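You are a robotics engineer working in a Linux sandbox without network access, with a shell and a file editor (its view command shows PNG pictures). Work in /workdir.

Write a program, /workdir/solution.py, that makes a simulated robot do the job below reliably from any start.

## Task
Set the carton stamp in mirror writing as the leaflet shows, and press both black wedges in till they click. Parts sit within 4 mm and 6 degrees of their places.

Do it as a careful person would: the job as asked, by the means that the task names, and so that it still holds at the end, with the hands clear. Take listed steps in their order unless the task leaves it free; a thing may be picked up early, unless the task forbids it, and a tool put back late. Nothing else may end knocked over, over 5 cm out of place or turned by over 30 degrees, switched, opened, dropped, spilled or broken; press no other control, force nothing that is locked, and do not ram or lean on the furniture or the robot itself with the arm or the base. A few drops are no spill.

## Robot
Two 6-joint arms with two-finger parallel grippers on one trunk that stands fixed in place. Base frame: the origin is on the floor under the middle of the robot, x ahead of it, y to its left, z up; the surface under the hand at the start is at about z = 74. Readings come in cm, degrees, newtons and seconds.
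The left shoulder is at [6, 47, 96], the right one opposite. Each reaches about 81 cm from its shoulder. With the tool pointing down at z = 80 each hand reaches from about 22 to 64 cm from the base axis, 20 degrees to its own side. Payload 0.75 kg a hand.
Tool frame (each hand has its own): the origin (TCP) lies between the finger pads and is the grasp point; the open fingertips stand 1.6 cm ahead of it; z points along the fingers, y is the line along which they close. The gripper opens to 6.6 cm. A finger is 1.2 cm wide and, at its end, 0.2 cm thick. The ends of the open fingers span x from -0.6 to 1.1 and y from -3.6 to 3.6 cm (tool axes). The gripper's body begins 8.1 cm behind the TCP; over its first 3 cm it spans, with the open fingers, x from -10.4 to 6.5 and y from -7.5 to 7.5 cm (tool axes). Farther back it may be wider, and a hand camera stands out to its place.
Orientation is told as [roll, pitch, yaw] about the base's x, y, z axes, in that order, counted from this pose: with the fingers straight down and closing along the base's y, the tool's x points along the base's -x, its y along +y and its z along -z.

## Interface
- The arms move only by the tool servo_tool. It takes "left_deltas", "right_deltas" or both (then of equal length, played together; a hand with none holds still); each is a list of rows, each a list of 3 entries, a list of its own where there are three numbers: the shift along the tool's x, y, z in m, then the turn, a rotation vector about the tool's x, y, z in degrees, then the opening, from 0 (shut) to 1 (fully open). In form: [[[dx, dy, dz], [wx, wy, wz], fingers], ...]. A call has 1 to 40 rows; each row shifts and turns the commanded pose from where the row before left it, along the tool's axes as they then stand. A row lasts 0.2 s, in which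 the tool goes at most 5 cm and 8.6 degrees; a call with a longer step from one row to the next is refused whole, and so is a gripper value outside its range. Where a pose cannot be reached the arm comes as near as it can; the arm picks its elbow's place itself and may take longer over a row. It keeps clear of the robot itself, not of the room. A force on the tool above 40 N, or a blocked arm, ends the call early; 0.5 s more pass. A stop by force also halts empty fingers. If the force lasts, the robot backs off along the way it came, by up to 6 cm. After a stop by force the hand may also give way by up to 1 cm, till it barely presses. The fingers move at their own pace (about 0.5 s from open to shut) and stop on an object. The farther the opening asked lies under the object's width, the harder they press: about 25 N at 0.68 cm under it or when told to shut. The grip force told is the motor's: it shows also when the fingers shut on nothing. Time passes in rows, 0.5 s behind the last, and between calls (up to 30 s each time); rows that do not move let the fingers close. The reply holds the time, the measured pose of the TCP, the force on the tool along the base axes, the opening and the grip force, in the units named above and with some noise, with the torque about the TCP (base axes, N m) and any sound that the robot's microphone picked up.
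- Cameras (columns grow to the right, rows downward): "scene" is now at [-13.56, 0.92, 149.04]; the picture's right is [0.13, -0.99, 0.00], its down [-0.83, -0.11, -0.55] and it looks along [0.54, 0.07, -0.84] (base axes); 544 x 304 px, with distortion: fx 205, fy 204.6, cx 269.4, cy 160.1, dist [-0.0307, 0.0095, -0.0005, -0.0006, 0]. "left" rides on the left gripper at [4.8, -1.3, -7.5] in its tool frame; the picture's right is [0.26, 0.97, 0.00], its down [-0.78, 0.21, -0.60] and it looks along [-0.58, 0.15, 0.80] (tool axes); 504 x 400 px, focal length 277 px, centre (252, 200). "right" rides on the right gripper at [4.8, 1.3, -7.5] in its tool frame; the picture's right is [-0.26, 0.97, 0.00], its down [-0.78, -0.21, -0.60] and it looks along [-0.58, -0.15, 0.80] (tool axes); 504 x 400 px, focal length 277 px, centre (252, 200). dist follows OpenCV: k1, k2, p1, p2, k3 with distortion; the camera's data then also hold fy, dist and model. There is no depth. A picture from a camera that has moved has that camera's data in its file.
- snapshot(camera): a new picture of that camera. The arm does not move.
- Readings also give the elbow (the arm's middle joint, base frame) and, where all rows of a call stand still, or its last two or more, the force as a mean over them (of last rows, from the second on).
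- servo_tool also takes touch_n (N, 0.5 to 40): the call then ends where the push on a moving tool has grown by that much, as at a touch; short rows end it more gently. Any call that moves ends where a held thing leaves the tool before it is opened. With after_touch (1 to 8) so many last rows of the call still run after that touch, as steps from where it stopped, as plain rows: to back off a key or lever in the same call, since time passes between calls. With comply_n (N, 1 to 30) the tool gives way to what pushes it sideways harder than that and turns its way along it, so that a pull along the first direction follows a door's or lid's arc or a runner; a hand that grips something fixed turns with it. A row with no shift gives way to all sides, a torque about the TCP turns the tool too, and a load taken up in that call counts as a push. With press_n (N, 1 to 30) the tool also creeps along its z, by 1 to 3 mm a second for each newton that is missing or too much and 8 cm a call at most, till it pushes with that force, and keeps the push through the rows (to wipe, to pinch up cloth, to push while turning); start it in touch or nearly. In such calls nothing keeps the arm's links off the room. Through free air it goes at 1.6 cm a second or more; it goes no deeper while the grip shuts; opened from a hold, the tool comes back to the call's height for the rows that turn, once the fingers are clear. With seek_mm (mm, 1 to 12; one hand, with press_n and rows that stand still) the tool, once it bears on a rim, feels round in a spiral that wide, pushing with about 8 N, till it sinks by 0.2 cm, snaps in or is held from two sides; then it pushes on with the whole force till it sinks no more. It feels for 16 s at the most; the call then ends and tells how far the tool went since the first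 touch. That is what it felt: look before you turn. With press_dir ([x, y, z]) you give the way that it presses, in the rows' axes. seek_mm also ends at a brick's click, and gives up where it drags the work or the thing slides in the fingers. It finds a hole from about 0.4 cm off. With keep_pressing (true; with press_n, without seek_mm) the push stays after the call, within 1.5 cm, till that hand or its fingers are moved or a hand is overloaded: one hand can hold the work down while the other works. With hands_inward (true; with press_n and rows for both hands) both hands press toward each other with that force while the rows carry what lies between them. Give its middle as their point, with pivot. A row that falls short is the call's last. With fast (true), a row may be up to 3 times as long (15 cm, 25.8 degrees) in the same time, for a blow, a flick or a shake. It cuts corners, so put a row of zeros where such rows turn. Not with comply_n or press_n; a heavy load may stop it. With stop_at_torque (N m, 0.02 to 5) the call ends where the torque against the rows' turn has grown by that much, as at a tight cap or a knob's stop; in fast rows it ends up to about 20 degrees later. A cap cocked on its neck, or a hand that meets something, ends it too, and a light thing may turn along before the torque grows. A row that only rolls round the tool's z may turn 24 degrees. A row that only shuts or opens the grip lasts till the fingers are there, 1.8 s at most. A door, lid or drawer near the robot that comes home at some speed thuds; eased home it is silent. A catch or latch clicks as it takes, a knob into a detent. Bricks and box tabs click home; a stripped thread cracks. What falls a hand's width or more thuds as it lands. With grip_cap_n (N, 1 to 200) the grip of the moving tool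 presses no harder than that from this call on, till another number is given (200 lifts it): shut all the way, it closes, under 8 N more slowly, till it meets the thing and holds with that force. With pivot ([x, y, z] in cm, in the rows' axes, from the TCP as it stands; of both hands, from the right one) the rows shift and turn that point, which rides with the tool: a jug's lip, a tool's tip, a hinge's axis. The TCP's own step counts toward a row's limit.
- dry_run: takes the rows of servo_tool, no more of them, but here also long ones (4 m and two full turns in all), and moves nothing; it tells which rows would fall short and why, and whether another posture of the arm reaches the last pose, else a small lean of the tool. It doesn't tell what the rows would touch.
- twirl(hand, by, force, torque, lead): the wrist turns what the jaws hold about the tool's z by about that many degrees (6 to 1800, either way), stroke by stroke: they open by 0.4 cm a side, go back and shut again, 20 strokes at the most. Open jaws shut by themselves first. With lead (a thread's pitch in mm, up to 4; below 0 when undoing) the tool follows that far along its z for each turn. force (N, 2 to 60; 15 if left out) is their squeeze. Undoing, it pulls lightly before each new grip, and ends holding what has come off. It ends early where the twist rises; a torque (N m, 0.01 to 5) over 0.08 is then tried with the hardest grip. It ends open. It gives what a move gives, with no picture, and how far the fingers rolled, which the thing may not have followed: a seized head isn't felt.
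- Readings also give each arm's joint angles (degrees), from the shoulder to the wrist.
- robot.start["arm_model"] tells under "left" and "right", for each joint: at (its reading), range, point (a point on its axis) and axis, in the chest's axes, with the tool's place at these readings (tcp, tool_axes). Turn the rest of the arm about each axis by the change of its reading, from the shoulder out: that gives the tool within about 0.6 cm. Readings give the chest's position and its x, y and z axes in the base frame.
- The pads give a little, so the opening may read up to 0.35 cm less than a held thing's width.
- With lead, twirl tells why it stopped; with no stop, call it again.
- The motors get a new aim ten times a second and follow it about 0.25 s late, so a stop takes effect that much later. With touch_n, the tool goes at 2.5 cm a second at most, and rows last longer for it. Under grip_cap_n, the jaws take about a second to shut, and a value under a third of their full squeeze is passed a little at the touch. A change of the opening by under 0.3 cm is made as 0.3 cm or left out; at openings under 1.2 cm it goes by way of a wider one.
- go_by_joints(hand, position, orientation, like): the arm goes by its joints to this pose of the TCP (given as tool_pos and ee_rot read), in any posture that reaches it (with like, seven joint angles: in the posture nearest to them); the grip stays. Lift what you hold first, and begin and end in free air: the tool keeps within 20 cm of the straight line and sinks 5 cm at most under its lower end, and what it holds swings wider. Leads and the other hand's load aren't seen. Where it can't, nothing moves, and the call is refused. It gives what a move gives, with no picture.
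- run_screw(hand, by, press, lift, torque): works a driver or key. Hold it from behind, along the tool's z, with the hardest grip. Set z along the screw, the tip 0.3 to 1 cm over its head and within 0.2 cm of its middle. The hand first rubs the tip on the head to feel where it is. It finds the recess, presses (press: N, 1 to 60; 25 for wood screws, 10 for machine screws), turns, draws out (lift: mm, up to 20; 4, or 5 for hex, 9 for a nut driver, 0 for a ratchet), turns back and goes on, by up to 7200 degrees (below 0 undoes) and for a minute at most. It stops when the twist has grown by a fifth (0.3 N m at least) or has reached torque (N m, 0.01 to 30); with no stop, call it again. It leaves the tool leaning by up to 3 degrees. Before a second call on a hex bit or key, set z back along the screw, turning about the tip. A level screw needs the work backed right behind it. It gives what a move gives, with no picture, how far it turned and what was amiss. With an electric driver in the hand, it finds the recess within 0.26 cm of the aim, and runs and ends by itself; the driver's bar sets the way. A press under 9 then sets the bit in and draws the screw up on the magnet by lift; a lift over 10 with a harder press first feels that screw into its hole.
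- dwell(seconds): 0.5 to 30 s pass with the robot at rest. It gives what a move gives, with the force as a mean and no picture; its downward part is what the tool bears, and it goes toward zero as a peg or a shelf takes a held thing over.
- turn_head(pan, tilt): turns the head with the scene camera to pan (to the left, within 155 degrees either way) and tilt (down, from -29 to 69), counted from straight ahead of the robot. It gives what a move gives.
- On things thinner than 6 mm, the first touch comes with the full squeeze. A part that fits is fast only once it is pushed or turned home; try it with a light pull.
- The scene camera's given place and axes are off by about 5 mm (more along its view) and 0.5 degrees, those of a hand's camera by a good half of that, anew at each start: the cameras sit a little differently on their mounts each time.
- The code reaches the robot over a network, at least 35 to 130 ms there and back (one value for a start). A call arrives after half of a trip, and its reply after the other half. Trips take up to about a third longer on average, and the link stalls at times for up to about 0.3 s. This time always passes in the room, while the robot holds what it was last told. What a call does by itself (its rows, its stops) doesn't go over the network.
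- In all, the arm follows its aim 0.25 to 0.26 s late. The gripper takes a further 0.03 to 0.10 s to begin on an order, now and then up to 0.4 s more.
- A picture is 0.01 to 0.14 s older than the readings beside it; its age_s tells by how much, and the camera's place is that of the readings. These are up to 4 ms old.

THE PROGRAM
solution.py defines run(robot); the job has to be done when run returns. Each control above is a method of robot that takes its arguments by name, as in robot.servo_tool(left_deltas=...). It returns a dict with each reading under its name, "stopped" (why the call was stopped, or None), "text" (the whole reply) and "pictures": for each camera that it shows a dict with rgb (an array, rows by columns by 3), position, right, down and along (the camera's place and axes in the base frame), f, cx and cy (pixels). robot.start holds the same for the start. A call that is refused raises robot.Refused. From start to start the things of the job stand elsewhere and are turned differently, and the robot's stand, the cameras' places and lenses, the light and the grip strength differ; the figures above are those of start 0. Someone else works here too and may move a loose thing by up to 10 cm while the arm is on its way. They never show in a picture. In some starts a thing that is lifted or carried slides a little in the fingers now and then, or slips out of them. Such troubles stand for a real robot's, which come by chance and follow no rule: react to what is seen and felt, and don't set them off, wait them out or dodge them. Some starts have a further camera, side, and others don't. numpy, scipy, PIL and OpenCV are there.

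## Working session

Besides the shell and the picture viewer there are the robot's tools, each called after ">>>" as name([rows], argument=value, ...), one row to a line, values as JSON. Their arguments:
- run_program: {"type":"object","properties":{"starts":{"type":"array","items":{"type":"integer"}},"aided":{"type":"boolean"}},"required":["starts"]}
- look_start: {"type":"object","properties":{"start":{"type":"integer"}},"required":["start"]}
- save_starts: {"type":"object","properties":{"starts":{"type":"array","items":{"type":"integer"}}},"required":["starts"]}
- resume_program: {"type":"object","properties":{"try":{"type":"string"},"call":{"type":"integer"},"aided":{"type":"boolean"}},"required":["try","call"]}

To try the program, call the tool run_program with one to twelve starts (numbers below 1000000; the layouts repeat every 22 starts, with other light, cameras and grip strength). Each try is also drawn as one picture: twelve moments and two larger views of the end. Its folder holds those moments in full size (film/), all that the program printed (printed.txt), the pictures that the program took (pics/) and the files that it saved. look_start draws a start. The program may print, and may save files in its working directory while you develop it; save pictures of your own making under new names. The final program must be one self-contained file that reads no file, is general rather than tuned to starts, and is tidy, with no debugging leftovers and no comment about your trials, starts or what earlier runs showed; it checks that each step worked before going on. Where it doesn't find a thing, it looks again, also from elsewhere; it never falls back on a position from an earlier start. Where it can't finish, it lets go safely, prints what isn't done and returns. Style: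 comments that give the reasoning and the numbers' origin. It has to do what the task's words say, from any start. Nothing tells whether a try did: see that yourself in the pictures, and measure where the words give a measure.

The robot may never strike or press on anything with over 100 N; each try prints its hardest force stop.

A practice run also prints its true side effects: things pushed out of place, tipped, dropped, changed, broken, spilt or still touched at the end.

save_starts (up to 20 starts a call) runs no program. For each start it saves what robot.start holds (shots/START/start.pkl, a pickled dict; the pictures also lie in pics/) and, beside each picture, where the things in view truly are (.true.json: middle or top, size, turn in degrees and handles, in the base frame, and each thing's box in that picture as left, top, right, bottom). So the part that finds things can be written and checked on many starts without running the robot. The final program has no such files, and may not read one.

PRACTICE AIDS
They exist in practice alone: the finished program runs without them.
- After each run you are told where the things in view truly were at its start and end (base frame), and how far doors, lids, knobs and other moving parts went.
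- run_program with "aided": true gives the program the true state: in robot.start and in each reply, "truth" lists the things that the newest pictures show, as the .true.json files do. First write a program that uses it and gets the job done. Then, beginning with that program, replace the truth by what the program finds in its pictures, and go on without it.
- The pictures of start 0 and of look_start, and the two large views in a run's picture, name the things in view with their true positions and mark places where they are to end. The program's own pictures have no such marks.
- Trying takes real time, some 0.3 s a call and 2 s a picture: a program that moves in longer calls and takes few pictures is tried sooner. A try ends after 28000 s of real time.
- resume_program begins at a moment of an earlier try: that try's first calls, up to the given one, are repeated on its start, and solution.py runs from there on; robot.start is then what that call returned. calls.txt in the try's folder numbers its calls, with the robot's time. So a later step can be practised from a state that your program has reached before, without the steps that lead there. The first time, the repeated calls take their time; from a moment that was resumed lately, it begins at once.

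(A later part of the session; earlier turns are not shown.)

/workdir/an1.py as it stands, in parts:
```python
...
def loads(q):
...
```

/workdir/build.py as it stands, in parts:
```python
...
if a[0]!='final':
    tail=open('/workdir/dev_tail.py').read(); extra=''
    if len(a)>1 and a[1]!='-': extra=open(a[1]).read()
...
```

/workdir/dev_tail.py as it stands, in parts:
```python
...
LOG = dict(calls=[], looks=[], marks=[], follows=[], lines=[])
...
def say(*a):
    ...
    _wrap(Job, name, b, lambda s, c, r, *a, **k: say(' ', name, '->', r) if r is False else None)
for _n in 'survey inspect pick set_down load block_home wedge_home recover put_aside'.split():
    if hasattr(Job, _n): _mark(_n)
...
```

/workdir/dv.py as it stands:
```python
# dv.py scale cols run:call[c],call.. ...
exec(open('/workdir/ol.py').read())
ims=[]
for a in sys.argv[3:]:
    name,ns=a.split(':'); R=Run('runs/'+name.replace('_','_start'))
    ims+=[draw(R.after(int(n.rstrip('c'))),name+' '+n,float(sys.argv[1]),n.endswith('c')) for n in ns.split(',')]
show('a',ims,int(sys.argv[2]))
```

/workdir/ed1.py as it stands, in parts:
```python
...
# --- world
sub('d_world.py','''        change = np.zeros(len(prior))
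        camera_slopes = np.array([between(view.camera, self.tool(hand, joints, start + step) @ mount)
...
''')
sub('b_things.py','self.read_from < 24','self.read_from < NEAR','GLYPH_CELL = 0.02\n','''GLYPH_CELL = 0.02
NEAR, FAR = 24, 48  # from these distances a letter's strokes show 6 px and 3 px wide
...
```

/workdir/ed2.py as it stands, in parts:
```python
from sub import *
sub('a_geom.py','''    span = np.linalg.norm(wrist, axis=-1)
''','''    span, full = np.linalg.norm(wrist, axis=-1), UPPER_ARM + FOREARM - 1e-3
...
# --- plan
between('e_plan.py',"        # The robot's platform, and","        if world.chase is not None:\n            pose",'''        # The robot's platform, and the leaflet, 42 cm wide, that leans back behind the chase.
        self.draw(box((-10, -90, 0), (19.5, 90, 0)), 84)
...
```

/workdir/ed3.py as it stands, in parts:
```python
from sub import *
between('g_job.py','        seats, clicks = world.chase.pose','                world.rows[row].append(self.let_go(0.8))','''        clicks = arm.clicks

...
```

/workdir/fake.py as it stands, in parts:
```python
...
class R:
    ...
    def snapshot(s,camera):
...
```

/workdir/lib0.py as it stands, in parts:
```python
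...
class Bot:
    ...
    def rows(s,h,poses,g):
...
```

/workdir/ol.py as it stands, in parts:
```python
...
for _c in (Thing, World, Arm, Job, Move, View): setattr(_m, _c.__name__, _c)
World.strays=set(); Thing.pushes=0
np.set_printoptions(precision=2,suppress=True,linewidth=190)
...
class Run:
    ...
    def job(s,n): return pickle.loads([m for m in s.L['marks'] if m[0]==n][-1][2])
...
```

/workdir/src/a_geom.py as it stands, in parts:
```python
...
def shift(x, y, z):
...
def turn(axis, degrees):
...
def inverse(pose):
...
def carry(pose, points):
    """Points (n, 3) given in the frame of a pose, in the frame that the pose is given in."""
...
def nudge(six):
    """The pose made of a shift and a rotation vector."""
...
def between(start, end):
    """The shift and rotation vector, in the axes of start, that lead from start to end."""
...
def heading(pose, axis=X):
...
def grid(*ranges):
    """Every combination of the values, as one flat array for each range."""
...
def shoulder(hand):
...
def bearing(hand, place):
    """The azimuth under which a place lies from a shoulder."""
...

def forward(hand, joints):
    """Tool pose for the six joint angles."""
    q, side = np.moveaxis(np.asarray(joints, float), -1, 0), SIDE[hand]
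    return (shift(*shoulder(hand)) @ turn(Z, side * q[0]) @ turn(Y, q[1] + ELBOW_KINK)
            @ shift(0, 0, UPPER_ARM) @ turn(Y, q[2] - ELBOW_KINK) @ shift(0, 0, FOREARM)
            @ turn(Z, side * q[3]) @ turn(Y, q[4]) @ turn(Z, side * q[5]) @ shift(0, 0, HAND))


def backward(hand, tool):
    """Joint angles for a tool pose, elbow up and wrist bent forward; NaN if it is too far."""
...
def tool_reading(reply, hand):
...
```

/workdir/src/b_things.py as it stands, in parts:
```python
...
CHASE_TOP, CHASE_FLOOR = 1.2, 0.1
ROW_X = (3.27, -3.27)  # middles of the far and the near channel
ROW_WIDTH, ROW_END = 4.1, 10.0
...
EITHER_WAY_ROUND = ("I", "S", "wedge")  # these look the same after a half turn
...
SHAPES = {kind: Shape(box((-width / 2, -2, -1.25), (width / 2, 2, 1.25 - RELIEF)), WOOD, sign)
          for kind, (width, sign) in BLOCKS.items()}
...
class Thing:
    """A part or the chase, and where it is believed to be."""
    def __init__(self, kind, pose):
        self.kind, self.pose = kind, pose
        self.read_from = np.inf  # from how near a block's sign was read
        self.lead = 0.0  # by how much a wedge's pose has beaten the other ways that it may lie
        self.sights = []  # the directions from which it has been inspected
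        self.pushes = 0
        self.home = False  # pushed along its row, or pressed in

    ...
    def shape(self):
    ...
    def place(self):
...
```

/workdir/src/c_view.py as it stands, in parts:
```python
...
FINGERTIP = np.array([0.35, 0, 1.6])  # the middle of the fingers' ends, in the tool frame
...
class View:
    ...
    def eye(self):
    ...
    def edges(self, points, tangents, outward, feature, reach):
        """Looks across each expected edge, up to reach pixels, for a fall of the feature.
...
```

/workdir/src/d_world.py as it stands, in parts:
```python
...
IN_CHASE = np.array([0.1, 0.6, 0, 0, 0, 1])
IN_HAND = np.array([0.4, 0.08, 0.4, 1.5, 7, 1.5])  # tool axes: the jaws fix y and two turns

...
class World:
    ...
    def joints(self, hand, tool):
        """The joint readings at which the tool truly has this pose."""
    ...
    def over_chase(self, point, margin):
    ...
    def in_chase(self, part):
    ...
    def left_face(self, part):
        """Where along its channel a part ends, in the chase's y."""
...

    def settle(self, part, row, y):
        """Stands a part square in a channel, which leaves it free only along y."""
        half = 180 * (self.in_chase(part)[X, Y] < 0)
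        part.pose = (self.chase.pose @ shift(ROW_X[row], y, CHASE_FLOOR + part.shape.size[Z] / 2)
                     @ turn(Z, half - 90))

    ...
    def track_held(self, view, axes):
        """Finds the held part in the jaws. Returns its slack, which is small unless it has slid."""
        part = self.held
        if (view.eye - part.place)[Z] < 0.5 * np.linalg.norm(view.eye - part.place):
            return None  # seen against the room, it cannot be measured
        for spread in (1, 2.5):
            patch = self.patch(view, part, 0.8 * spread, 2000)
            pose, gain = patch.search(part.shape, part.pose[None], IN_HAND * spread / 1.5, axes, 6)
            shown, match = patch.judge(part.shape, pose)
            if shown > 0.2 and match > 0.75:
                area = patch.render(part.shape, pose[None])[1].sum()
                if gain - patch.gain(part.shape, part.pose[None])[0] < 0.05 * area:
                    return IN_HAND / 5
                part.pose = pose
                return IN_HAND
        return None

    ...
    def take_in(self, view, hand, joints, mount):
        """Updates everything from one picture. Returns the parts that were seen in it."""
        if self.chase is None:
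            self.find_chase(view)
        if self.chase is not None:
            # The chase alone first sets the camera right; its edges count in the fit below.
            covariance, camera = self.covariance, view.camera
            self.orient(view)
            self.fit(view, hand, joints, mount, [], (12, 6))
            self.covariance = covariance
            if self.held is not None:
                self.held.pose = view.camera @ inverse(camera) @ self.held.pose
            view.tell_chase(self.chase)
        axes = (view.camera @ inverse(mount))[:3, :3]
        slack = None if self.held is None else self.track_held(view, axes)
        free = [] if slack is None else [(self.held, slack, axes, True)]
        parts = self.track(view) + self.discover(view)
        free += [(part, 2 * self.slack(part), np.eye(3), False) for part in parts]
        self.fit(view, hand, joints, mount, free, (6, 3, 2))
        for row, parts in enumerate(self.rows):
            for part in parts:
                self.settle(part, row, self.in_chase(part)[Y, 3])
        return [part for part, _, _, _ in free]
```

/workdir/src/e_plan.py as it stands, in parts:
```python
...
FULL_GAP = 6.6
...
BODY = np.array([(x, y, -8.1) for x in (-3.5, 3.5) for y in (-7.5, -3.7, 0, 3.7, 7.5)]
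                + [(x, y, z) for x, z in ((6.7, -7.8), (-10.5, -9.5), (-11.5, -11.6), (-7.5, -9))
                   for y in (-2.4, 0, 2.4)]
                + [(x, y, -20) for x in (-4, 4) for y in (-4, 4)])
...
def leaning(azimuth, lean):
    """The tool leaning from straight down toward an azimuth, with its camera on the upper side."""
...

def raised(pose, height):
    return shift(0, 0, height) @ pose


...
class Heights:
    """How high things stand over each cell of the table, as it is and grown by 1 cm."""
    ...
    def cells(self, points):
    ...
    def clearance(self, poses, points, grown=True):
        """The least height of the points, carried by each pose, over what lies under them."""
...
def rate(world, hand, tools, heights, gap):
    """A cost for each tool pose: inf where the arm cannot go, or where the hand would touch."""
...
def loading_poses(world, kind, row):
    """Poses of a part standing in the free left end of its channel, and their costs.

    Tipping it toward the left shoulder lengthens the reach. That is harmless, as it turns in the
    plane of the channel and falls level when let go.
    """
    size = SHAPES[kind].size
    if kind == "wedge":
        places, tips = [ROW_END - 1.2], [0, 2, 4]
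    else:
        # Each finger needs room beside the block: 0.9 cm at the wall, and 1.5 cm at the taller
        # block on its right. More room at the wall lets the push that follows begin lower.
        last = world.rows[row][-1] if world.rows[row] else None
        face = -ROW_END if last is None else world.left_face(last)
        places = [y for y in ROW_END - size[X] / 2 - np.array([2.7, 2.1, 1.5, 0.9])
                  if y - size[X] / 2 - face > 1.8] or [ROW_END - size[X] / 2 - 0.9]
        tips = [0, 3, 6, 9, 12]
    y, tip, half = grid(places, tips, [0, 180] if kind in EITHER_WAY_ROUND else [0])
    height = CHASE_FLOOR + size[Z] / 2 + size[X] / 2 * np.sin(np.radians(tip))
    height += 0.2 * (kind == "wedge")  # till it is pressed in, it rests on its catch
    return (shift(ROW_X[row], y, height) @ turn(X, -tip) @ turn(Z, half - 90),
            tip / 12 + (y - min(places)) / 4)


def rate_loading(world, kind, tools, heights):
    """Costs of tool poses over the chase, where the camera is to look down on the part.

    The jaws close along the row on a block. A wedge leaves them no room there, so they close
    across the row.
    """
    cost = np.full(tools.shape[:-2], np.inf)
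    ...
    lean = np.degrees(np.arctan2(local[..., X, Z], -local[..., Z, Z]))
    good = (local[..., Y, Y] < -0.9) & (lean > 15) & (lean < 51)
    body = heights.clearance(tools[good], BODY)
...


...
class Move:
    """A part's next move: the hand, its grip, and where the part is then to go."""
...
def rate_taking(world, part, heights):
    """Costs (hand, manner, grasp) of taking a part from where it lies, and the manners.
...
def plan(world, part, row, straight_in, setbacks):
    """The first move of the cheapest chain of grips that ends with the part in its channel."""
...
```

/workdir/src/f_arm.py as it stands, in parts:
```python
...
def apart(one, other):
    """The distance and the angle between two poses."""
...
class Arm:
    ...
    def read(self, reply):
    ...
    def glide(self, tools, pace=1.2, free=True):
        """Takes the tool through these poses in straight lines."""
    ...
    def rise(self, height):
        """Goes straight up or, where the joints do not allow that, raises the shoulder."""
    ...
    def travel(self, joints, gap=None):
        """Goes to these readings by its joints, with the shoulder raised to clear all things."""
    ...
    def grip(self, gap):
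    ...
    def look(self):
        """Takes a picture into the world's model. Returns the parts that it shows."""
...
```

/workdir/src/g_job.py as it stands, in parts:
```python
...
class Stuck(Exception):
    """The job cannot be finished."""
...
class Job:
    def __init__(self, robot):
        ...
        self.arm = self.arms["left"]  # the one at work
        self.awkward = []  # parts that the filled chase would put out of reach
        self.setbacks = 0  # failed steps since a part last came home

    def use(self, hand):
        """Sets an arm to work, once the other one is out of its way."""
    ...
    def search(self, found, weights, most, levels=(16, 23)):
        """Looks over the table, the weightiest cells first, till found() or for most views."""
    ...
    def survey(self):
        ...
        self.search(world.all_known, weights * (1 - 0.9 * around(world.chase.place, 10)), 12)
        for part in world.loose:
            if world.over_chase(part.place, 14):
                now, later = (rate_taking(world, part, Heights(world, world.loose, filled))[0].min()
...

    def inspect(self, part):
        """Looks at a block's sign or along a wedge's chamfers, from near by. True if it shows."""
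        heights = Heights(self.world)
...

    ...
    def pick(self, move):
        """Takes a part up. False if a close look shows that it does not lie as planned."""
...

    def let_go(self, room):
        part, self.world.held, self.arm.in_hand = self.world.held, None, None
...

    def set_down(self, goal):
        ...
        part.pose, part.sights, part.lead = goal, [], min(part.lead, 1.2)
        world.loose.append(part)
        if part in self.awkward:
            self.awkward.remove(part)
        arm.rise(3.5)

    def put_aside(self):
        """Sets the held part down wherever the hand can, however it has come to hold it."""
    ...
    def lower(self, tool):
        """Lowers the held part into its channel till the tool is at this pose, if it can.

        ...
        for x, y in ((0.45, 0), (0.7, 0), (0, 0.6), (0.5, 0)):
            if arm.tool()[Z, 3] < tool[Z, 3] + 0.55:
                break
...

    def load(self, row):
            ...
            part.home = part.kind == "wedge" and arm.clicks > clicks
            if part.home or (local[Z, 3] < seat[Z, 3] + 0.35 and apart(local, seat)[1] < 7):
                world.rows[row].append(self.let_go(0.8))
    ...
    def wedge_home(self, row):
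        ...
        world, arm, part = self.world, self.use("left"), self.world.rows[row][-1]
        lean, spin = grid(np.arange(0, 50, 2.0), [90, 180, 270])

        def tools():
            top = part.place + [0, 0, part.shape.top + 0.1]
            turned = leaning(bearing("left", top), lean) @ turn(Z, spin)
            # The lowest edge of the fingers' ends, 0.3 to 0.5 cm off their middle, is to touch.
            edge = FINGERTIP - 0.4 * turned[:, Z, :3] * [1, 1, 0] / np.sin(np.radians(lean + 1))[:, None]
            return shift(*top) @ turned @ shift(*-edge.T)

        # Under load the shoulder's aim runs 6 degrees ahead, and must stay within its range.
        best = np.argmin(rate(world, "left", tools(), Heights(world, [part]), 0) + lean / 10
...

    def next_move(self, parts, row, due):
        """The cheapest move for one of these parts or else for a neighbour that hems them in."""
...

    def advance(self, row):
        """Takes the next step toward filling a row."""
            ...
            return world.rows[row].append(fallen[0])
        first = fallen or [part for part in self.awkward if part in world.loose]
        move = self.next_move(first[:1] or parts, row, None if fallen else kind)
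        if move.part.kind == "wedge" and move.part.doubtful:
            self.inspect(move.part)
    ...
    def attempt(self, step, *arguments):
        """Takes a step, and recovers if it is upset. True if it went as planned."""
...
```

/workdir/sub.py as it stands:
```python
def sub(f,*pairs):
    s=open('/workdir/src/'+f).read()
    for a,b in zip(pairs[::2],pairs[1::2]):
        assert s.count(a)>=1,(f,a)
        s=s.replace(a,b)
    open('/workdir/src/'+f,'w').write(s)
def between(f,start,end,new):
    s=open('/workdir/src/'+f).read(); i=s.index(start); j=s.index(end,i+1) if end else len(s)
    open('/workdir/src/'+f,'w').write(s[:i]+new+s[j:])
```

```bash
cd /workdir && cat > ed4.py <<'E'
from sub import *
between('e_plan.py','    size = SHAPES[kind].size\n    if kind == "wedge":','def rate_loading','''    size = SHAPES[kind].size
    if kind == "wedge":
        # Its foot is narrow, so a wedge also goes in when it is canted a little across the row.
        places, tips, cants = [ROW_END - 1.2], [0, 2, 4], [0, 2, 4]
    else:
        # Each finger needs room beside the block: 0.9 cm at the wall, and 1.5 cm at the taller
        # block on its right. More room at the wall lets the push that follows begin lower.
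        last = world.rows[row][-1] if world.rows[row] else None
        face = -ROW_END if last is None else world.left_face(last)
        places = [y for y in ROW_END - size[X] / 2 - np.array([2.7, 2.1, 1.5, 0.9])
                  if y - size[X] / 2 - face > 1.8] or [ROW_END - size[X] / 2 - 0.9]
        tips, cants = [0, 3, 6, 9, 12], [0]
    y, tip, cant, half = grid(places, tips, cants, [0, 180] if kind in EITHER_WAY_ROUND else [0])
    height = size[Z] / 2 + size[X] / 2 * np.sin(np.radians(tip))
    height += 0.2 * (kind == "wedge")  # till it is pressed in, it rests on its catch
    return (shift(ROW_X[row], y, CHASE_FLOOR) @ turn(Y, -cant) @ shift(0, 0, height)
            @ turn(X, -tip) @ turn(Z, half - 90), tip / 12 + cant / 4 + (y - min(places)) / 4)


''')
sub('e_plan.py','(lean < 51)','(lean < 55)','''def raised(pose''','''def touching(place, azimuth, lean, spin):
    """Poses in which the shut fingers rest on a place, with the lowest edge of their ends."""
    turned = leaning(azimuth, lean) @ turn(Z, spin)
    # That edge lies 0.3 to 0.5 cm off their middle.
    edge = turned[:, Z, :3] * [-0.4, -0.4, 0] / np.sin(np.radians(lean + 1))[:, None]
    return shift(*place.T) @ turned @ shift(*-(FINGERTIP + edge).T)


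def raised(pose''')
sub('d_world.py','''        for spread in (1, 2.5):
            patch = self.patch(view, part, 0.8 * spread, 2000)
            pose, gain = patch.search(part.shape, part.pose[None], IN_HAND * spread / 1.5, axes, 6)
''','''        # With its ends hidden by the fingers, a plain wedge does not show how far away it is.
        slack = IN_HAND * ([1, 1, 0.1, 1, 0.6, 1] if part.kind == "wedge" else 1)
        for spread in (1, 2.5):
            patch = self.patch(view, part, 0.8 * spread, 2000)
            pose, gain = patch.search(part.shape, part.pose[None], slack * spread / 1.5, axes, 6)
''','return IN_HAND / 5','return slack / 5','                return IN_HAND\n','                return slack\n',
'''        axes = (view.camera @ inverse(mount))[:3, :3]
''','''        # The tool's axes, turned about y till z runs along the camera's sight to the fingertips.
        axes = (view.camera @ inverse(mount) @ turn(Y, -26))[:3, :3]
''','  # tool axes: the jaws fix y and two turns','  # the jaws fix y and two of the turns','''    def settle(self''','''    def below_rim(self, part):
        """Whether both ends of a part are well down in a channel, so that it will fall level."""
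        heights = carry(self.in_chase(part), part.shape.corners)[:, Z]
        return all(heights[part.shape.corners[:, Y] * end > 0].min() < CHASE_TOP - 0.4
                   for end in (-1, 1))

    def settle(self''')
sub('b_things.py','        self.pushes = 0\n','''        self.awkward = None  # whether the filled chase would put it out of reach, once known
        self.pushes = 0
''')
between('g_job.py','        for part in world.loose:\n            if world.over_chase(part.place, 14)','\n    def inspect','')
between('g_job.py','        lean, spin = grid(np.arange(0, 50, 2.0)','        # Under load','''        lean, spin = grid(np.arange(0, 50, 2.0), [90, 180, 270])

        def tools():
            top = part.place + [0, 0, part.shape.top + 0.1]
            return touching(top, bearing("left", top), lean, spin)

''')
between('g_job.py','    def next_move(self','    def advance','''    def awkward(self, part):
        """Whether a part has to be fetched before the filled chase puts it out of reach."""
        world = self.world
        if part.awkward is None and world.over_chase(part.place, 14):
            now, later = (rate_taking(world, part, Heights(world, world.loose, filled))[0].min()
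                          for filled in (False, True))
            part.awkward = later > min(now + 3, 15)
        return part.awkward

    def next_move(self, parts, row, due):
        """The cheapest move for one of these parts or else for a neighbour that hems them in."""
        world = self.world
        moves = [plan(world, part, row, part.kind == due, self.setbacks) for part in parts]
        if any(moves):
            return min(filter(None, moves), key=lambda move: move.cost)
        if np.isfinite(rate_taking(world, parts[0], Heights(world, world.loose))[0].min()):
            # The hand comes from the nearer shoulder, and needs room on that side.
            away = shoulder(nearer_hand(parts[0].place)) - parts[0].place
            way = parts[0].place + 5 * away / np.linalg.norm(away)
            for other in sorted(world.loose, key=lambda other: np.linalg.norm(other.place - way)):
                if other not in parts and np.linalg.norm(other.place - way) < 13:
                    if move := plan(world, other, row, False, self.setbacks):
                        return move
        return None

''')
sub('g_job.py','''        self.awkward = []  # parts that the filled chase would put out of reach
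''','','''        world.loose.append(part)
        if part in self.awkward:
            self.awkward.remove(part)
''','''        part.awkward = False
        world.loose.append(part)
''','''        first = fallen or [part for part in self.awkward if part in world.loose]
        move = self.next_move(first[:1] or parts, row, None if fallen else kind)
        if move.part''','''        parts = (fallen or list(filter(self.awkward, world.loose)))[:1] or parts
        move = self.next_move(parts, row, None if fallen else kind)
        if move is None:
            self.rake(parts[0])
        elif move.part''','tool[Z, 3] + 0.55','tool[Z, 3] + 0.4',
'(local[Z, 3] < seat[Z, 3] + 0.35 and apart(local, seat)[1] < 7)','(world.below_rim(part) and apart(local, seat)[1] < 12)',
'''    def let_go(self''','''    def rake(self, part):
        """Draws a part that no grip reaches nearer, with the shut fingertips on its top."""
        world, hand = self.world, nearer_hand(part.place)
        heights, toward = Heights(world, [part]), bearing(hand, part.place)
        angle, length = grid(np.arange(-75, 76, 15), [2, 4, 6])
        ways = -length[:, None] * turn(Z, toward + angle)[:, :3, X]
        # A way has to be free for the part, grown by a quarter, and should gain the most reach.
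        outline = part.place + [1.25, 1.25, 1] * (part.shape.edges[0] @ part.pose[:3, :3].T)
        free = heights.clearance(shift(*ways.T[..., None] * [0.4, 0.7, 1]), outline, False) > -0.2
        gain = np.where(free.all(1), length * np.cos(np.radians(angle)), -np.inf)
        way = ways[np.argmax(gain)]
        nearer, swing, lean, spin = grid([0, 0.4, 0.8], [-10, 0, 10], np.arange(21, 58, 3),
                                         np.arange(-150, 151, 30))

        def tools():
            top = np.r_[part.place[:2], carry(part.pose, part.shape.corners)[:, Z].max()]
            return touching(top - nearer[:, None] * turn(Z, toward)[:3, X], toward + swing, lean,
                            spin)

        cost = nearer + np.abs(spin) / 200 + sum(rate(world, hand, shift(*step) @ tools(), heights, 0)
                                                 for step in (0 * way, way))
        if not np.isfinite(cost.min() - gain.max()):
            raise Stuck(f"the '{part.kind}' lies where no hand can take it")
        arm = self.use(hand)
        arm.travel(world.joints(hand, raised(tools()[np.argmin(cost)], 3)), FULL_GAP)
        if part in arm.look():
            tool = tools()[np.argmin(cost)]
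            arm.grip(0)
            arm.glide([raised(tool, 1.2)])
            # Aimed 0.4 cm too low, the soft arm bears on the part with about 2 N.
            arm.glide([raised(tool, -0.4), shift(*way) @ raised(tool, -0.4)], 0.4, free=False)
            part.pose = shift(*way) @ part.pose
            arm.rise(3)
            self.inspect(part)

    def let_go(self''')
sub('a_geom.py','''def forward(''','''def nearer_hand(place):
    return "left" if place[Y] > 0 else "right"


def forward(''')
s=open('dev_tail.py').read().replace('recover put_aside','recover put_aside rake'); open('dev_tail.py','w').write(s)
s=open('ol.py').read().replace('Thing.pushes=0','Thing.pushes=0; Thing.awkward=None'); open('ol.py','w').write(s)
E
python ed4.py && cat > x_rake.py <<'E'
Thing.awkward=None
def dev_main(job):
    job.__dict__.pop('awkward',None)
    for _ in range(3):
        job.attempt(job.advance,0)
        say([ (t['name'],t['centre'],t['yaw'],t['tilt']) for t in REC.truth if t['centre'][0]>60])
E
python build.py dev x_rake.py runs/016_start9 22 && python t7.py runs/016_start4 0.8 3 398 400 404 && python t7.py runs/016_start12 0.8 3 177 180 183 187
```

```text
resume at (22, 'advance')
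398 ['L', 'E', 'wedge', 'S', 'S'] 0.3s [-0.   -0.02  0.01  0.11  0.02  0.08]
400 ['wedge', 'L', 'E', 'wedge', 'S', 'S'] 0.2s [-0.    0.   -0.    0.01  0.2  -0.16]
404 ['E', 'wedge', 'S', 'goblet'] 0.2s [-0.    0.01  0.05 -0.13  0.    0.01]
177 ['wedge', 'G', 'I', 'L', 'A'] 0.2s [-0.04  0.   -0.01 -0.07  0.93  0.04]
180 ['wedge', 'L'] 0.2s [-0.   -0.    0.    0.01 -0.1  -0.  ]
183 ['wedge', 'G', 'I', 'L', 'A'] 0.2s [0.   0.   0.   0.01 0.12 0.01]
187 ['wedge', 'L', 'E'] 0.2s [-0.01 -0.   -0.   -0.01  0.22 -0.  ]
```

>>> resume_program(try="016_start9", call=22, aided=true)

```text
start 9: the program ran to its end; ended at 148 s after 24 calls; force stops 0; side effects: none; picture: runs/017_start9/film.png
truly, at the start (base frame, cm): letter f block middle [45.7, 24.1, 75.2], turned -130.0 degrees; letter r block middle [52.7, 28.1, 75.2], turned 138.0 degrees; letter a block middle [69.2, -15.4, 75.2], turned -160.0 degrees; letter g block middle [63.3, -22.0, 75.2], turned 36.0 degrees; letter i block middle [43.2, 12.9, 75.2], turned 90.0 degrees; letter l block middle [34.2, -0.5, 75.2], turned 157.0 degrees; letter e block middle [55.9, -35.7, 75.2], turned 122.0 degrees; arrow block middle [39.8, 2.1, 75.2], turned -2.0 degrees; letter g block middle [52.1, 14.5, 75.2], turned 14.0 degrees; letter l block middle [57.6, 21.9, 75.2], turned 90.0 degrees; letter a block middle [37.5, -28.8, 75.2], turned -39.0 degrees; letter s block middle [68.2, -8.3, 75.2], turned -165.0 degrees; letter s block middle [55.6, -27.4, 75.2], turned 85.0 degrees; goblet block middle [37.3, -6.9, 75.2], turned 160.0 degrees; locking wedge middle [46.2, -51.6, 75.1], turned 76.0 degrees; locking wedge middle [33.2, -14.2, 75.1], turned 16.0 degrees
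truly, at the end (base frame, cm): letter f block middle [45.7, 24.1, 75.2], turned -130.0 degrees; letter r block middle [52.7, 28.1, 75.2], turned 138.0 degrees; letter a block middle [69.2, -15.4, 75.2], turned -160.0 degrees; letter g block middle [63.3, -22.0, 75.2], turned 36.0 degrees; letter i block middle [43.2, 12.9, 75.2], turned 90.0 degrees; letter l block middle [34.2, -0.5, 75.2], turned 157.0 degrees; letter e block middle [55.9, -35.7, 75.2], turned 122.0 degrees; arrow block middle [39.8, 2.1, 75.2], turned -2.0 degrees; letter g block middle [52.1, 14.5, 75.2], turned 14.0 degrees; letter l block middle [57.6, 21.9, 75.2], turned 90.0 degrees; letter a block middle [37.5, -28.8, 75.2], turned -39.0 degrees; letter s block middle [66.5, -3.0, 75.2], turned -165.0 degrees; letter s block middle [55.6, -27.4, 75.2], turned 85.0 degrees; goblet block middle [37.3, -6.9, 75.2], turned 160.0 degrees; locking wedge middle [46.2, -51.6, 75.1], turned 76.0 degrees; locking wedge middle [33.2, -14.2, 75.1], turned 16.0 degrees
calls 46 looks 6 t 148.1 cpu 31 MB 468
```

```bash
cd /workdir && cut -c1-250 runs/017_start9/log.txt; python - <<'E'
import pickle,zlib
L=pickle.loads(zlib.decompress(open('/workdir/runs/017_start9/log.pkl','rb').read()))
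for n,name,kw,d in L['calls'][:9]:
    if name!='snapshot': print(n,kw,d['right_tool_pos'],d['right_ee_rot'],d['right_joint angles'],d['right_wrist_force'])
E
python dv.py 0.8 3 017_9:24,30,32
```

```text
  22 RAKE S [66.5 -3.2 75.2] sure 0.0
  24   look r S | 
  25    grip 0.0
  28 INSPECT S [64.2 -8.8 75.3] sure 0.0
  30    FORGET S [64.23 -8.76 75.25]
  30   look r G S | 
  30   inspect -> False
  30 [('letter a block', [69.2, -15.4, 75.2], -160.0, 0), ('letter g block', [63.3, -22.0, 75.2], 36.0, 0), ('letter s block', [66.4, -3.0, 75.2], -166.0, 0)]
  30 RAKE S [66.4 -3.5 75.3] sure 0.0
  32   look r A S | 
  33    grip 0.0
  36 INSPECT S [64.  -8.9 75.3] sure 0.0
  38    FORGET S [64.04 -8.92 75.25]
  38   look r A S | 
  38   inspect -> False
  38 [('letter a block', [69.2, -15.4, 75.2], -160.0, 0), ('letter g block', [63.3, -22.0, 75.2], 36.0, 0), ('letter s block', [66.5, -3.0, 75.2], -165.0, 0)]
  38 RAKE S [66.5 -3.6 75.3] sure 0.0
  40   look r A S | 
  41    grip 0.0
  44 INSPECT S [64.1 -8.9 75.3] sure 0.0
  46    FORGET S [64.11 -8.92 75.25]
  46   look r G S | 
  46   inspect -> False
  46 [('letter a block', [69.2, -15.4, 75.2], -160.0, 0), ('letter g block', [63.3, -22.0, 75.2], 36.0, 0), ('letter s block', [66.5, -3.0, 75.2], -165.0, 0)]
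23 {'right_deltas': 11, 'fast': True} [65.94, -4.59, 81.16] [50.1, -18.1, -28.8] [32.2, 64.9, 0.0, 44.4, 31.7, 22.2, 28.2] [12.2, 7.0, -3.8]
25 {'right_deltas': 1, 'fast': False} [65.74, -4.73, 80.62] [49.6, -18.0, -28.5] [32.2, 64.9, 0.0, 45.3, 32.1, 21.9, 27.5] [15.3, 6.6, -4.2]
26 {'right_deltas': 5, 'fast': False} [66.22, -4.81, 79.98] [50.2, -18.0, -28.9] [31.9, 66.7, 0.0, 43.3, 33.1, 21.8, 26.7] [-13.5, -6.2, 3.4]
27 {'right_deltas': 29, 'fast': False} [63.85, -10.46, 77.61] [50.1, -18.4, -29.3] [28.2, 57.8, 0.0, 67.1, 74.7, 14.5, -18.8] [6.7, 2.6, -4.9]
28 {'right_deltas': 6, 'fast': False} [63.68, -10.47, 80.52] [50.1, -18.4, -28.9] [28.2, 54.0, 0.0, 68.6, 66.3, 15.6, -10.3] [-8.6, -3.5, 3.2]
29 {'right_deltas': 16, 'fast': True} [64.16, -10.07, 84.1] [-5.3, 36.9, -127.1] [26.6, 61.0, 0.0, 39.2, 26.7, 51.0, 140.2] [-13.2, -6.8, -0.1]
31 {'right_deltas': 11, 'fast': True} [65.46, -5.23, 80.13] [41.6, 27.1, -70.3] [32.1, 65.4, 0.0, 43.3, 25.7, 26.3, 94.2] [-11.2, -5.9, -1.0]
```

```bash
cd /workdir && cat > x_rake.py <<'E'
Thing.awkward=None
_g=Arm.glide; DEPTH=[0]
def g2(self,tools,pace=1.2,free=True):
    if pace!=0.4: return _g(self,tools,pace,free)
    a,b=[raised(t,0.4-DEPTH[0]) for t in tools]
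    for s in (0,0.2,0.4,0.6,1):
        t=a@nudge(s*between(a,b)); _g(self,[t],0.4,False)
        d=LOG['calls'][-1][3]
        say(s,self.tool()[:3,3]-t[:3,3],d['right_wrist_force'],[ (t['centre'],t['yaw'],t['tilt']) for t in REC.truth if t['centre'][0]>60 and ' s ' in t['name']])
        if s<1: REC.snapshot(camera='right')
        say('   ',[ (t['centre'],t['yaw'],t['tilt']) for t in REC.truth if t['centre'][0]>60 and ' s ' in t['name']])
Arm.glide=g2
def dev_main(job):
    job.__dict__.pop('awkward',None)
    for DEPTH[0] in (0.9,1.6):
        job.attempt(job.advance,0)
E
python build.py dev x_rake.py runs/016_start9 22
```

```text
resume at (22, 'advance')
```

>>> resume_program(try="016_start9", call=22, aided=true)

```text
start 9: the program ran to its end; ended at 116 s after 21 calls; force stops 0; side effects: none; picture: runs/018_start9/film.png
truly, at the start (base frame, cm): letter f block middle [45.7, 24.1, 75.2], turned -130.0 degrees; letter r block middle [52.7, 28.1, 75.2], turned 138.0 degrees; letter a block middle [69.2, -15.4, 75.2], turned -160.0 degrees; letter g block middle [63.3, -22.0, 75.2], turned 36.0 degrees; letter i block middle [43.2, 12.9, 75.2], turned 90.0 degrees; letter l block middle [34.2, -0.5, 75.2], turned 157.0 degrees; letter e block middle [55.9, -35.7, 75.2], turned 122.0 degrees; arrow block middle [39.8, 2.1, 75.2], turned -2.0 degrees; letter g block middle [52.1, 14.5, 75.2], turned 14.0 degrees; letter l block middle [57.6, 21.9, 75.2], turned 90.0 degrees; letter a block middle [37.5, -28.8, 75.2], turned -39.0 degrees; letter s block middle [68.2, -8.3, 75.2], turned -165.0 degrees; letter s block middle [55.6, -27.4, 75.2], turned 85.0 degrees; goblet block middle [37.3, -6.9, 75.2], turned 160.0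 degrees; locking wedge middle [46.2, -51.6, 75.1], turned 76.0 degrees; locking wedge middle [33.2, -14.2, 75.1], turned 16.0 degrees
truly, at the end (base frame, cm): letter f block middle [45.7, 24.1, 75.2], turned -130.0 degrees; letter r block middle [52.7, 28.1, 75.2], turned 138.0 degrees; letter a block middle [69.2, -15.4, 75.2], turned -160.0 degrees; letter g block middle [63.3, -22.0, 75.2], turned 36.0 degrees; letter i block middle [43.2, 12.9, 75.2], turned 90.0 degrees; letter l block middle [34.2, -0.5, 75.2], turned 157.0 degrees; letter e block middle [55.9, -35.7, 75.2], turned 122.0 degrees; arrow block middle [39.8, 2.1, 75.2], turned -2.0 degrees; letter g block middle [52.1, 14.5, 75.2], turned 14.0 degrees; letter l block middle [57.6, 21.9, 75.2], turned 90.0 degrees; letter a block middle [37.5, -28.8, 75.2], turned -39.0 degrees; letter s block middle [66.5, -2.9, 75.2], turned -166.0 degrees; letter s block middle [55.6, -27.4, 75.2], turned 85.0 degrees; goblet block middle [37.3, -6.9, 75.2], turned 160.0 degrees; locking wedge middle [46.2, -51.6, 75.1], turned 76.0 degrees; locking wedge middle [33.2, -14.2, 75.1], turned 16.0 degrees
calls 43 looks 3 t 116.3 cpu 21 MB 466
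```

```bash
cd /workdir && cut -c1-150 runs/018_start9/log.txt; ls runs/018_start9/pics
```

```text
  22 RAKE S [66.5 -3.2 75.2] sure 0.0
  24   look r S | 
  25    grip 0.0
  27 0 [0.34 0.25 1.18] [-16.2, -7.2, 6.1] [([66.4, -2.8, 75.2], -166.0, 0)]
  28     [([66.4, -2.8, 75.2], -166.0, 0)]
  29 0.2 [0.2  0.27 1.05] [-4.2, -0.2, 3.8] [([66.5, -2.9, 75.2], -166.0, 0)]
  30     [([66.5, -2.9, 75.2], -166.0, 0)]
  31 0.4 [-0.13  0.26  0.51] [-5.7, 1.4, 2.8] [([66.5, -2.9, 75.2], -166.0, 0)]
  32     [([66.5, -2.9, 75.2], -166.0, 0)]
  33 0.6 [0.03 0.31 0.73] [0.6, 0.7, -1.8] [([66.5, -2.9, 75.2], -166.0, 0)]
  34     [([66.5, -2.9, 75.2], -166.0, 0)]
  35 1 [-0.07  0.12  0.18] [8.5, 3.8, -1.2] [([66.5, -2.9, 75.2], -166.0, 0)]
  35     [([66.5, -2.9, 75.2], -166.0, 0)]
  36 INSPECT S [64.2 -8.7 75.3] sure 0.0
  38    FORGET S [64.24 -8.74 75.25]
  38   look r G S | 
  38   inspect -> False
  38 RAKE S [66.5 -3.4 75.2] sure 0.0
  40   look r S | 
  41    grip 0.0
  42    UPSET out of reach
  42 RECOVER
031_right.json
031_right.png
034_right.json
034_right.png
039_right.json
039_right.png
041_right.json
041_right.png
044_right.json
044_right.png
046_right.json
046_right.png
052_right.json
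052_right.png
055_right.json
055_right.png
```

```bash
cd /workdir && python - <<'E'
import cv2,numpy as np
ims=[cv2.imread(f'runs/018_start9/pics/{n}_right.png')[::-1,::-1][100:330,100:400] for n in ('031','034','039','041')]
cv2.imwrite('v/a.png',(255*(np.hstack(ims)/255)**0.7).astype('u1'))
E
```

```text
(no output)
```

View /workdir/v/a.png

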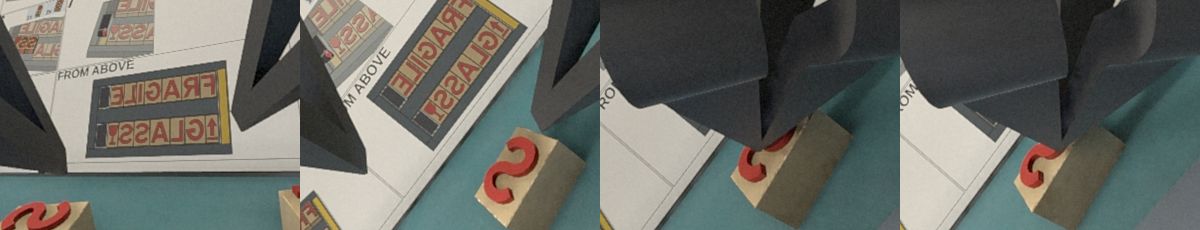

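```bash
cd /workdir && cat > an14.py <<'E'
exec(open('/workdir/ol.py').read())
R=Run('runs/018_start9'); a=pickle.loads(R.looks[24]['after']); W=a.world; H=Heights(W)
for n in (26,27,29,31,33,35):
    d=R.calls[n][3]; q=backward('right',tool_reading(d,'right')); T=W.tool('right',q)
    P=carry(T,BODY); k=np.argmin(P[:,2]-H.exact[tuple(H.cells(P).T)])
    print(n,q.round(1),'tip',carry(T,FINGERTIP[None])[0],'body',H.clearance(T,BODY,False).round(2),BODY[k],P[k],[l for l in d['text'].split('\n') if 'short' in l or 'reach' in l])
E
python an14.py
```

```text
26 [31.9 66.7 43.5 32.6 21.8 27.1] tip [66.23 -3.46 78.27] body 2.77 [ 3.5 -7.5 -8.1] [ 58.19 -13.23  78.07] []
27 [31.9 69.5 41.2 34.6 20.7 25. ] tip [66.58 -3.29 76.8 ] body 1.13 [ 3.5 -7.5 -8.1] [ 58.54 -13.06  76.43] []
29 [31.2 66.2 48.4 43.4 17.9 15.5] tip [65.93 -4.36 76.68] body 0.96 [ 3.5 -7.5 -8.1] [ 57.92 -14.15  76.26] []
31 [30.7 63.8 54.1 50.8 16.4  7.5] tip [65.11 -5.47 76.12] body 0.55 [ 3.5 -7.5 -8.1] [ 57.11 -15.28  75.85] []
33 [30.  61.6 58.6 58.5 15.1 -1.1] tip [64.78 -6.52 76.35] body -0.37 [ 3.5 -7.5 -8.1] [ 56.78 -16.33  76.03] []
35 [ 28.4  58.1  67.2  78.   14.1 -22. ] tip [63.7 -8.9 75.8] body 1.12 [ 6.7 -2.4 -7.8] [ 53.23 -13.57  77.52] []
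```

```bash
cd /workdir && cat > ed5.py <<'E'
from sub import *
between('g_job.py','    def rake(self','    def let_go(self','''    def swivel(self, part):
        """Turns a part that no grip reaches, so that one of its ends comes nearer."""
        world, tools = self.world, swivelling(self.world, part)
        if tools is None:
            raise Stuck(f"the '{part.kind}' lies where no hand can take it")
        arm = self.use(nearer_hand(part.place))
        arm.travel(world.joints(arm.hand, raised(tools[0], 4)), FULL_GAP)
        planned = part.pose
        arm.look()
        if part in world.loose:
            tools = part.pose @ inverse(planned) @ tools
            arm.grip(0)
            arm.glide([raised(tools[0], 1.5), tools[0]])
            arm.glide(tools[1:], pace=0.4, free=False)
            arm.rise(4)
            self.inspect(part)

''')
sub('g_job.py','self.rake(','self.swivel(')
open('src/e_plan.py','a').write('''
def swivelling(world, part):
    """Tool poses with which the shut fingers turn a part, by a corner, to point at the shoulder."""
    hand, heights = nearer_hand(part.place), Heights(world, [part])
    toward = bearing(hand, part.place)
    level = [axis for axis in np.argsort(-part.shape.size) if abs(part.pose[Z, axis]) < 0.75]
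    length, width = part.shape.size[level[:2]] / 2
    top = carry(part.pose, part.shape.corners)[:, Z].max()
    frame = shift(*part.place[:2], top - 1.1) @ turn(Z, heading(part.pose, level[0]))
    swing, lean, spin = grid([-10, 0, 10], np.arange(21, 58, 3), np.arange(-150, 151, 30))
    # The fingers, 0.6 cm thick from their middle, bear on the side or on the end, 0.6 cm from the
    # corner, and come down 0.8 cm short of it.
    contacts = [[(length - 0.6, -width - 0.6 - short, 0) for short in (0.8, 0, 0, 0, 0, 0)],
                [(length + 0.6 + short, width - 0.6, 0) for short in (0.8, 0, 0, 0, 0, 0)]]
    least, best = np.inf, None
    for points, half, sense in itertools.product(contacts[:1 + (width > 1)], (0, 180), (1, -1)):
        angle = sense * (toward - heading(frame)) % 180
        angles = half + sense * min(angle, 70) * np.array([0, 0, 0.25, 0.5, 0.75, 1])
        path = carry(frame @ turn(Z, angles), np.array(points)[:, None] * [1, sense, 1])[:, 0]
        tools = np.array([touching(place, toward + swing, lean, spin) for place in path])
        cost = rate(world, hand, tools, heights, 0).max(0) + np.abs(spin) / 200 + angle / 30
        if 12 < angle < 168 and cost.min() < least:
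            least, best = cost.min(), tools[:, np.argmin(cost)]
    return best

''')
sub('e_plan.py','shift(*place.T) @ turned','shift(*place) @ turned')
s=open('dev_tail.py').read().replace('put_aside rake','put_aside swivel'); open('dev_tail.py','w').write(s)
E
python ed5.py && tail -c 1900 src/e_plan.py | head -8; cat > x_rake.py <<'E'
Thing.awkward=None
def dev_main(job):
    job.__dict__.pop('awkward',None)
    for _ in range(3):
        job.attempt(job.advance,0)
        say([ (t['name'],t['centre'],t['yaw'],t['tilt']) for t in REC.truth if ' s ' in t['name']])
E
python build.py dev x_rake.py runs/016_start9 22; cat > an15.py <<'E'
exec(open('/workdir/ol.py').read())
R=Run('runs/016_start9'); J=R.job(22); W=J.world
S=[p for p in W.loose if p.kind=='S' and p.place[0]>60][0]
T=swivelling(W,S); print(carry(T,FINGERTIP[None])[:,0]-S.place, W.joints('right',T).round())
p0=S.pose
for a in range(0,180,15):
    S.pose=p0@turn(Z,-a); print(a,rate_taking(W,S,Heights(W,[S]))[0].min().round(1),end='; ')
E
python an15.py
```

```text
urn None
    k, manner, grasp = np.unravel_index(np.argmin(total), total.shape)
    return Move(total.min(), part, list(SIDE)[k], manners[k, manner] @ tools[grasp], tools[grasp],
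                widths[grasp], room[manner], None if goals is None else goals[k, grasp])

def swivelling(world, part):
    """Tool poses with which the shut fingers turn a part, by a corner, to point at the shoulder."""
    hand, heights = nearer_hand(part.place), Heights(world, [part])
resume at (22, 'advance')
[[ 0.33 -3.32  0.13]
 [ 0.14 -2.54  0.13]
 [-0.65 -2.4   0.13]
 [-1.37 -2.03  0.13]
 [-1.94 -1.46  0.13]
 [-2.32 -0.76  0.13]] [[32. 68. 43.  9. 24. 26.]
 [33. 69. 41.  7. 25. 28.]
 [33. 67. 45.  7. 22. 29.]
 [34. 66. 47.  5. 21. 31.]
 [35. 66. 48.  4. 21. 33.]
 [36. 66. 47.  2. 21. 35.]]
0 inf; 15 inf; 30 inf; 45 12.9; 60 11.3; 75 10.0; 90 12.9; 105 inf; 120 inf; 135 inf; 150 inf; 165 inf; 
```

>>> resume_program(try="016_start9", call=22, aided=true)

```text
start 9: the program ran to its end; ended at 89 s after 8 calls; force stops 0; side effects: none; picture: runs/019_start9/film.png
truly, at the start (base frame, cm): letter f block middle [45.7, 24.1, 75.2], turned -130.0 degrees; letter r block middle [52.7, 28.1, 75.2], turned 138.0 degrees; letter a block middle [69.2, -15.4, 75.2], turned -160.0 degrees; letter g block middle [63.3, -22.0, 75.2], turned 36.0 degrees; letter i block middle [43.2, 12.9, 75.2], turned 90.0 degrees; letter l block middle [34.2, -0.5, 75.2], turned 157.0 degrees; letter e block middle [55.9, -35.7, 75.2], turned 122.0 degrees; arrow block middle [39.8, 2.1, 75.2], turned -2.0 degrees; letter g block middle [52.1, 14.5, 75.2], turned 14.0 degrees; letter l block middle [57.6, 21.9, 75.2], turned 90.0 degrees; letter a block middle [37.5, -28.8, 75.2], turned -39.0 degrees; letter s block middle [68.2, -8.3, 75.2], turned -165.0 degrees; letter s block middle [55.6, -27.4, 75.2], turned 85.0 degrees; goblet block middle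 [37.3, -6.9, 75.2], turned 160.0 degrees; locking wedge middle [46.2, -51.6, 75.1], turned 76.0 degrees; locking wedge middle [33.2, -14.2, 75.1], turned 16.0 degrees
truly, at the end (base frame, cm): letter f block middle [45.7, 24.1, 75.2], turned -130.0 degrees; letter r block middle [52.7, 28.1, 75.2], turned 138.0 degrees; letter a block middle [69.2, -15.4, 75.2], turned -160.0 degrees; letter g block middle [63.3, -22.0, 75.2], turned 36.0 degrees; letter i block middle [43.2, 12.9, 75.2], turned 90.0 degrees; letter l block middle [34.2, -0.5, 75.2], turned 157.0 degrees; arrow block middle [39.8, 2.1, 75.2], turned -2.0 degrees; letter g block middle [52.1, 14.5, 75.2], turned 14.0 degrees; letter l block middle [57.6, 21.9, 75.2], turned 90.0 degrees; letter a block middle [37.5, -28.8, 75.2], turned -39.0 degrees; letter s block middle [66.4, -1.9, 75.2], turned -176.0 degrees; letter s block middle [55.6, -27.4, 75.2], turned 85.0 degrees; goblet block middle [37.3, -6.9, 75.2], turned 160.0 degrees; locking wedge middle [46.2, -51.6, 75.1], turned 76.0 degrees; locking wedge middle [33.2, -14.2, 75.1], turned 16.0 degrees; stamp chase middle [54.0, -5.0, 75.2], turned -90.0 degrees
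Not done: the 'S' lies where no hand can take it
calls 30 looks 2 t 88.7 cpu 20 MB 469
```

```bash
cd /workdir && cut -c1-170 runs/019_start9/log.txt
```

```text
  22 SWIVEL S [66.5 -3.2 75.2] sure 0.0
  24   look r A S | 
  25    grip 0.0
  28 INSPECT S [66.5 -3.2 75.2] sure 0.0
  30   look r S | 
  30 [('letter s block', [66.4, -1.9, 75.2], -176.0, 0), ('letter s block', [55.6, -27.4, 75.2], 85.0, 0)]
  30 SWIVEL S [66.2 -2.2 75.2] sure 0.0
  30 STUCK the 'S' lies where no hand can take it
```

```bash
cd /workdir && cat > ed6.py <<'E'
from sub import *
between('g_job.py','    def swivel(self','    def let_go(self','')
between('e_plan.py','\ndef swivelling(',None,'''

def pinch(world, part, setbacks):
    """The last resort at the end of the reach: a grip of any slant on the very edge of a part."""
    hand, half = nearer_hand(part.place), part.shape.corners.max(0)
    swing, lean, spin, *share = np.random.default_rng(setbacks).uniform(
        [-25, 25, -180, -1, -1, -1], [25, 58, 180, 1, 1, 1], (300000, 6)).T
    axes = leaning(bearing(hand, part.place) + swing, lean) @ turn(Z, spin)
    line = np.abs(axes[:, :3, Y] @ part.pose[:3, :3])
    closing = np.eye(3)[line.argmax(1)]
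    tips, askew = np.transpose(share) * half * (1 - closing), np.degrees(np.arccos(line.max(1)))
    ends = np.abs(tips) + line * (closing @ half / line.max(1))[:, None]
    margin = np.min(half - ends + 9 * closing, 1)
    tools = shift(*carry(part.pose, tips).T) @ axes @ shift(*-FINGERTIP)
    cost, heights = np.full(len(tools), np.inf), Heights(world, [part])
    for axis in (X, Y, Z):
        good = (closing[:, axis] > 0) & (margin > 0.15) & (askew < 32)
        cost[good] = rate(world, hand, tools[good], heights, 2 * half[axis] + 1.6)
    best = np.argmin(cost + askew / 10 + 20 * np.clip(0.5 - margin, 0, 1))
    if not np.isfinite(cost[best]):
        return None
    grip = inverse(part.pose) @ tools[best]
    normal = closing[best] * np.sign(grip[:3, Y])
    square = Rotation.align_vectors([normal], [grip[:3, Y]])[0].as_rotvec(degrees=True)
    return Move(cost[best], part, hand, grip, nudge(np.r_[0, 0, 0, square]) @ grip,
                closing[best] @ part.shape.size, 1.6, None)

''')
sub('g_job.py','''        if move is None:
            self.swivel(parts[0])
''','''        if move is None:
            move = pinch(world, parts[0], self.setbacks)
            if move is None:
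                raise Stuck(f"the '{parts[0].kind}' lies where no hand can take it")
            if self.pick(move):
                self.put_aside()
''')
s=open('dev_tail.py').read().replace('put_aside swivel','put_aside'); open('dev_tail.py','w').write(s)
E
python ed6.py; python build.py dev x_rake.py runs/016_start9 22; cat > an15.py <<'E'
exec(open('/workdir/ol.py').read())
R=Run('runs/016_start9'); J=R.job(22); W=J.world
S=[p for p in W.loose if p.kind=='S' and p.place[0]>60][0]
p0=S.pose
for a in range(0,180,30):
    S.pose=p0@turn(Z,-a); t=time.time(); m=pinch(W,S,0)
    print(a,round(time.time()-t,1),m and (round(m.cost,1),carry(m.grip,FINGERTIP[None])[0],apart(m.grip,m.square)[1].round(),m.width,W.joints('right',m.tool()).round()))
print(__import__('resource').getrusage(0).ru_maxrss // 1024)
E
python an15.py
```

```text
resume at (22, 'advance')
0 0.3 (np.float64(6.5), array([ 0.61, -0.  ,  0.63]), np.float64(16.0), np.float64(4.0), array([ 37.,  69.,  43., -16.,  19.,  27.]))
30 0.2 None
60 0.3 (np.float64(2.3), array([-0.  ,  1.28,  0.08]), np.float64(11.0), np.float64(2.7), array([ 32.,  69.,  43.,  32.,  23., -21.]))
90 0.3 (np.float64(2.2), array([-0.  ,  1.23,  0.41]), np.float64(11.0), np.float64(2.7), array([ 37.,  69.,  41., -11.,  24.,  30.]))
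120 0.2 None
150 0.2 (np.float64(2.0), array([-0.77,  0.  ,  0.76]), np.float64(3.0), np.float64(4.0), array([ 33.,  69.,  42.,  19.,  21., -17.]))
265
```

```bash
cd /workdir && python - <<'E'
from sub import *
sub('e_plan.py','[-25, 25, -180, -1, -1, -1], [25, 58, 180, 1, 1, 1], (300000, 6)).T','[-20, 30, -180, 0, 0, 0], [20, 56, 180, 1, 1, 1], (300000, 6)).T',
'''    tips, askew = np.transpose(share) * half * (1 - closing), np.degrees(np.arccos(line.max(1)))
''','''    corner = half * np.sign((shoulder(hand) - part.place) @ part.pose[:3, :3])
    tips, askew = np.transpose(share) * corner * (1 - closing), np.degrees(np.arccos(line.max(1)))
''')
E
python an15.py; python build.py dev x_rake.py runs/016_start9 22
```

```text
0 0.3 (np.float64(7.0), array([0.4 , 0.  , 0.56]), np.float64(18.0), np.float64(4.0), array([36., 69., 43., -7., 17., 17.]))
30 0.3 (np.float64(6.3), array([0.  , 0.86, 0.46]), np.float64(31.0), np.float64(2.7), array([ 33.,  69.,  43.,  22.,  19., -23.]))
60 0.3 (np.float64(2.4), array([-0.  ,  1.26,  0.36]), np.float64(3.0), np.float64(2.7), array([ 33.,  69.,  41.,  17.,  25., -14.]))
90 0.3 (np.float64(2.1), array([-0.  ,  1.14,  0.43]), np.float64(17.0), np.float64(2.7), array([36., 69., 42., -2., 21., 14.]))
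120 0.2 None
150 0.3 (np.float64(2.5), array([-1.14, -0.  ,  0.52]), np.float64(2.0), np.float64(4.0), array([ 33.,  69.,  42.,  20.,  23., -21.]))
265
resume at (22, 'advance')
```

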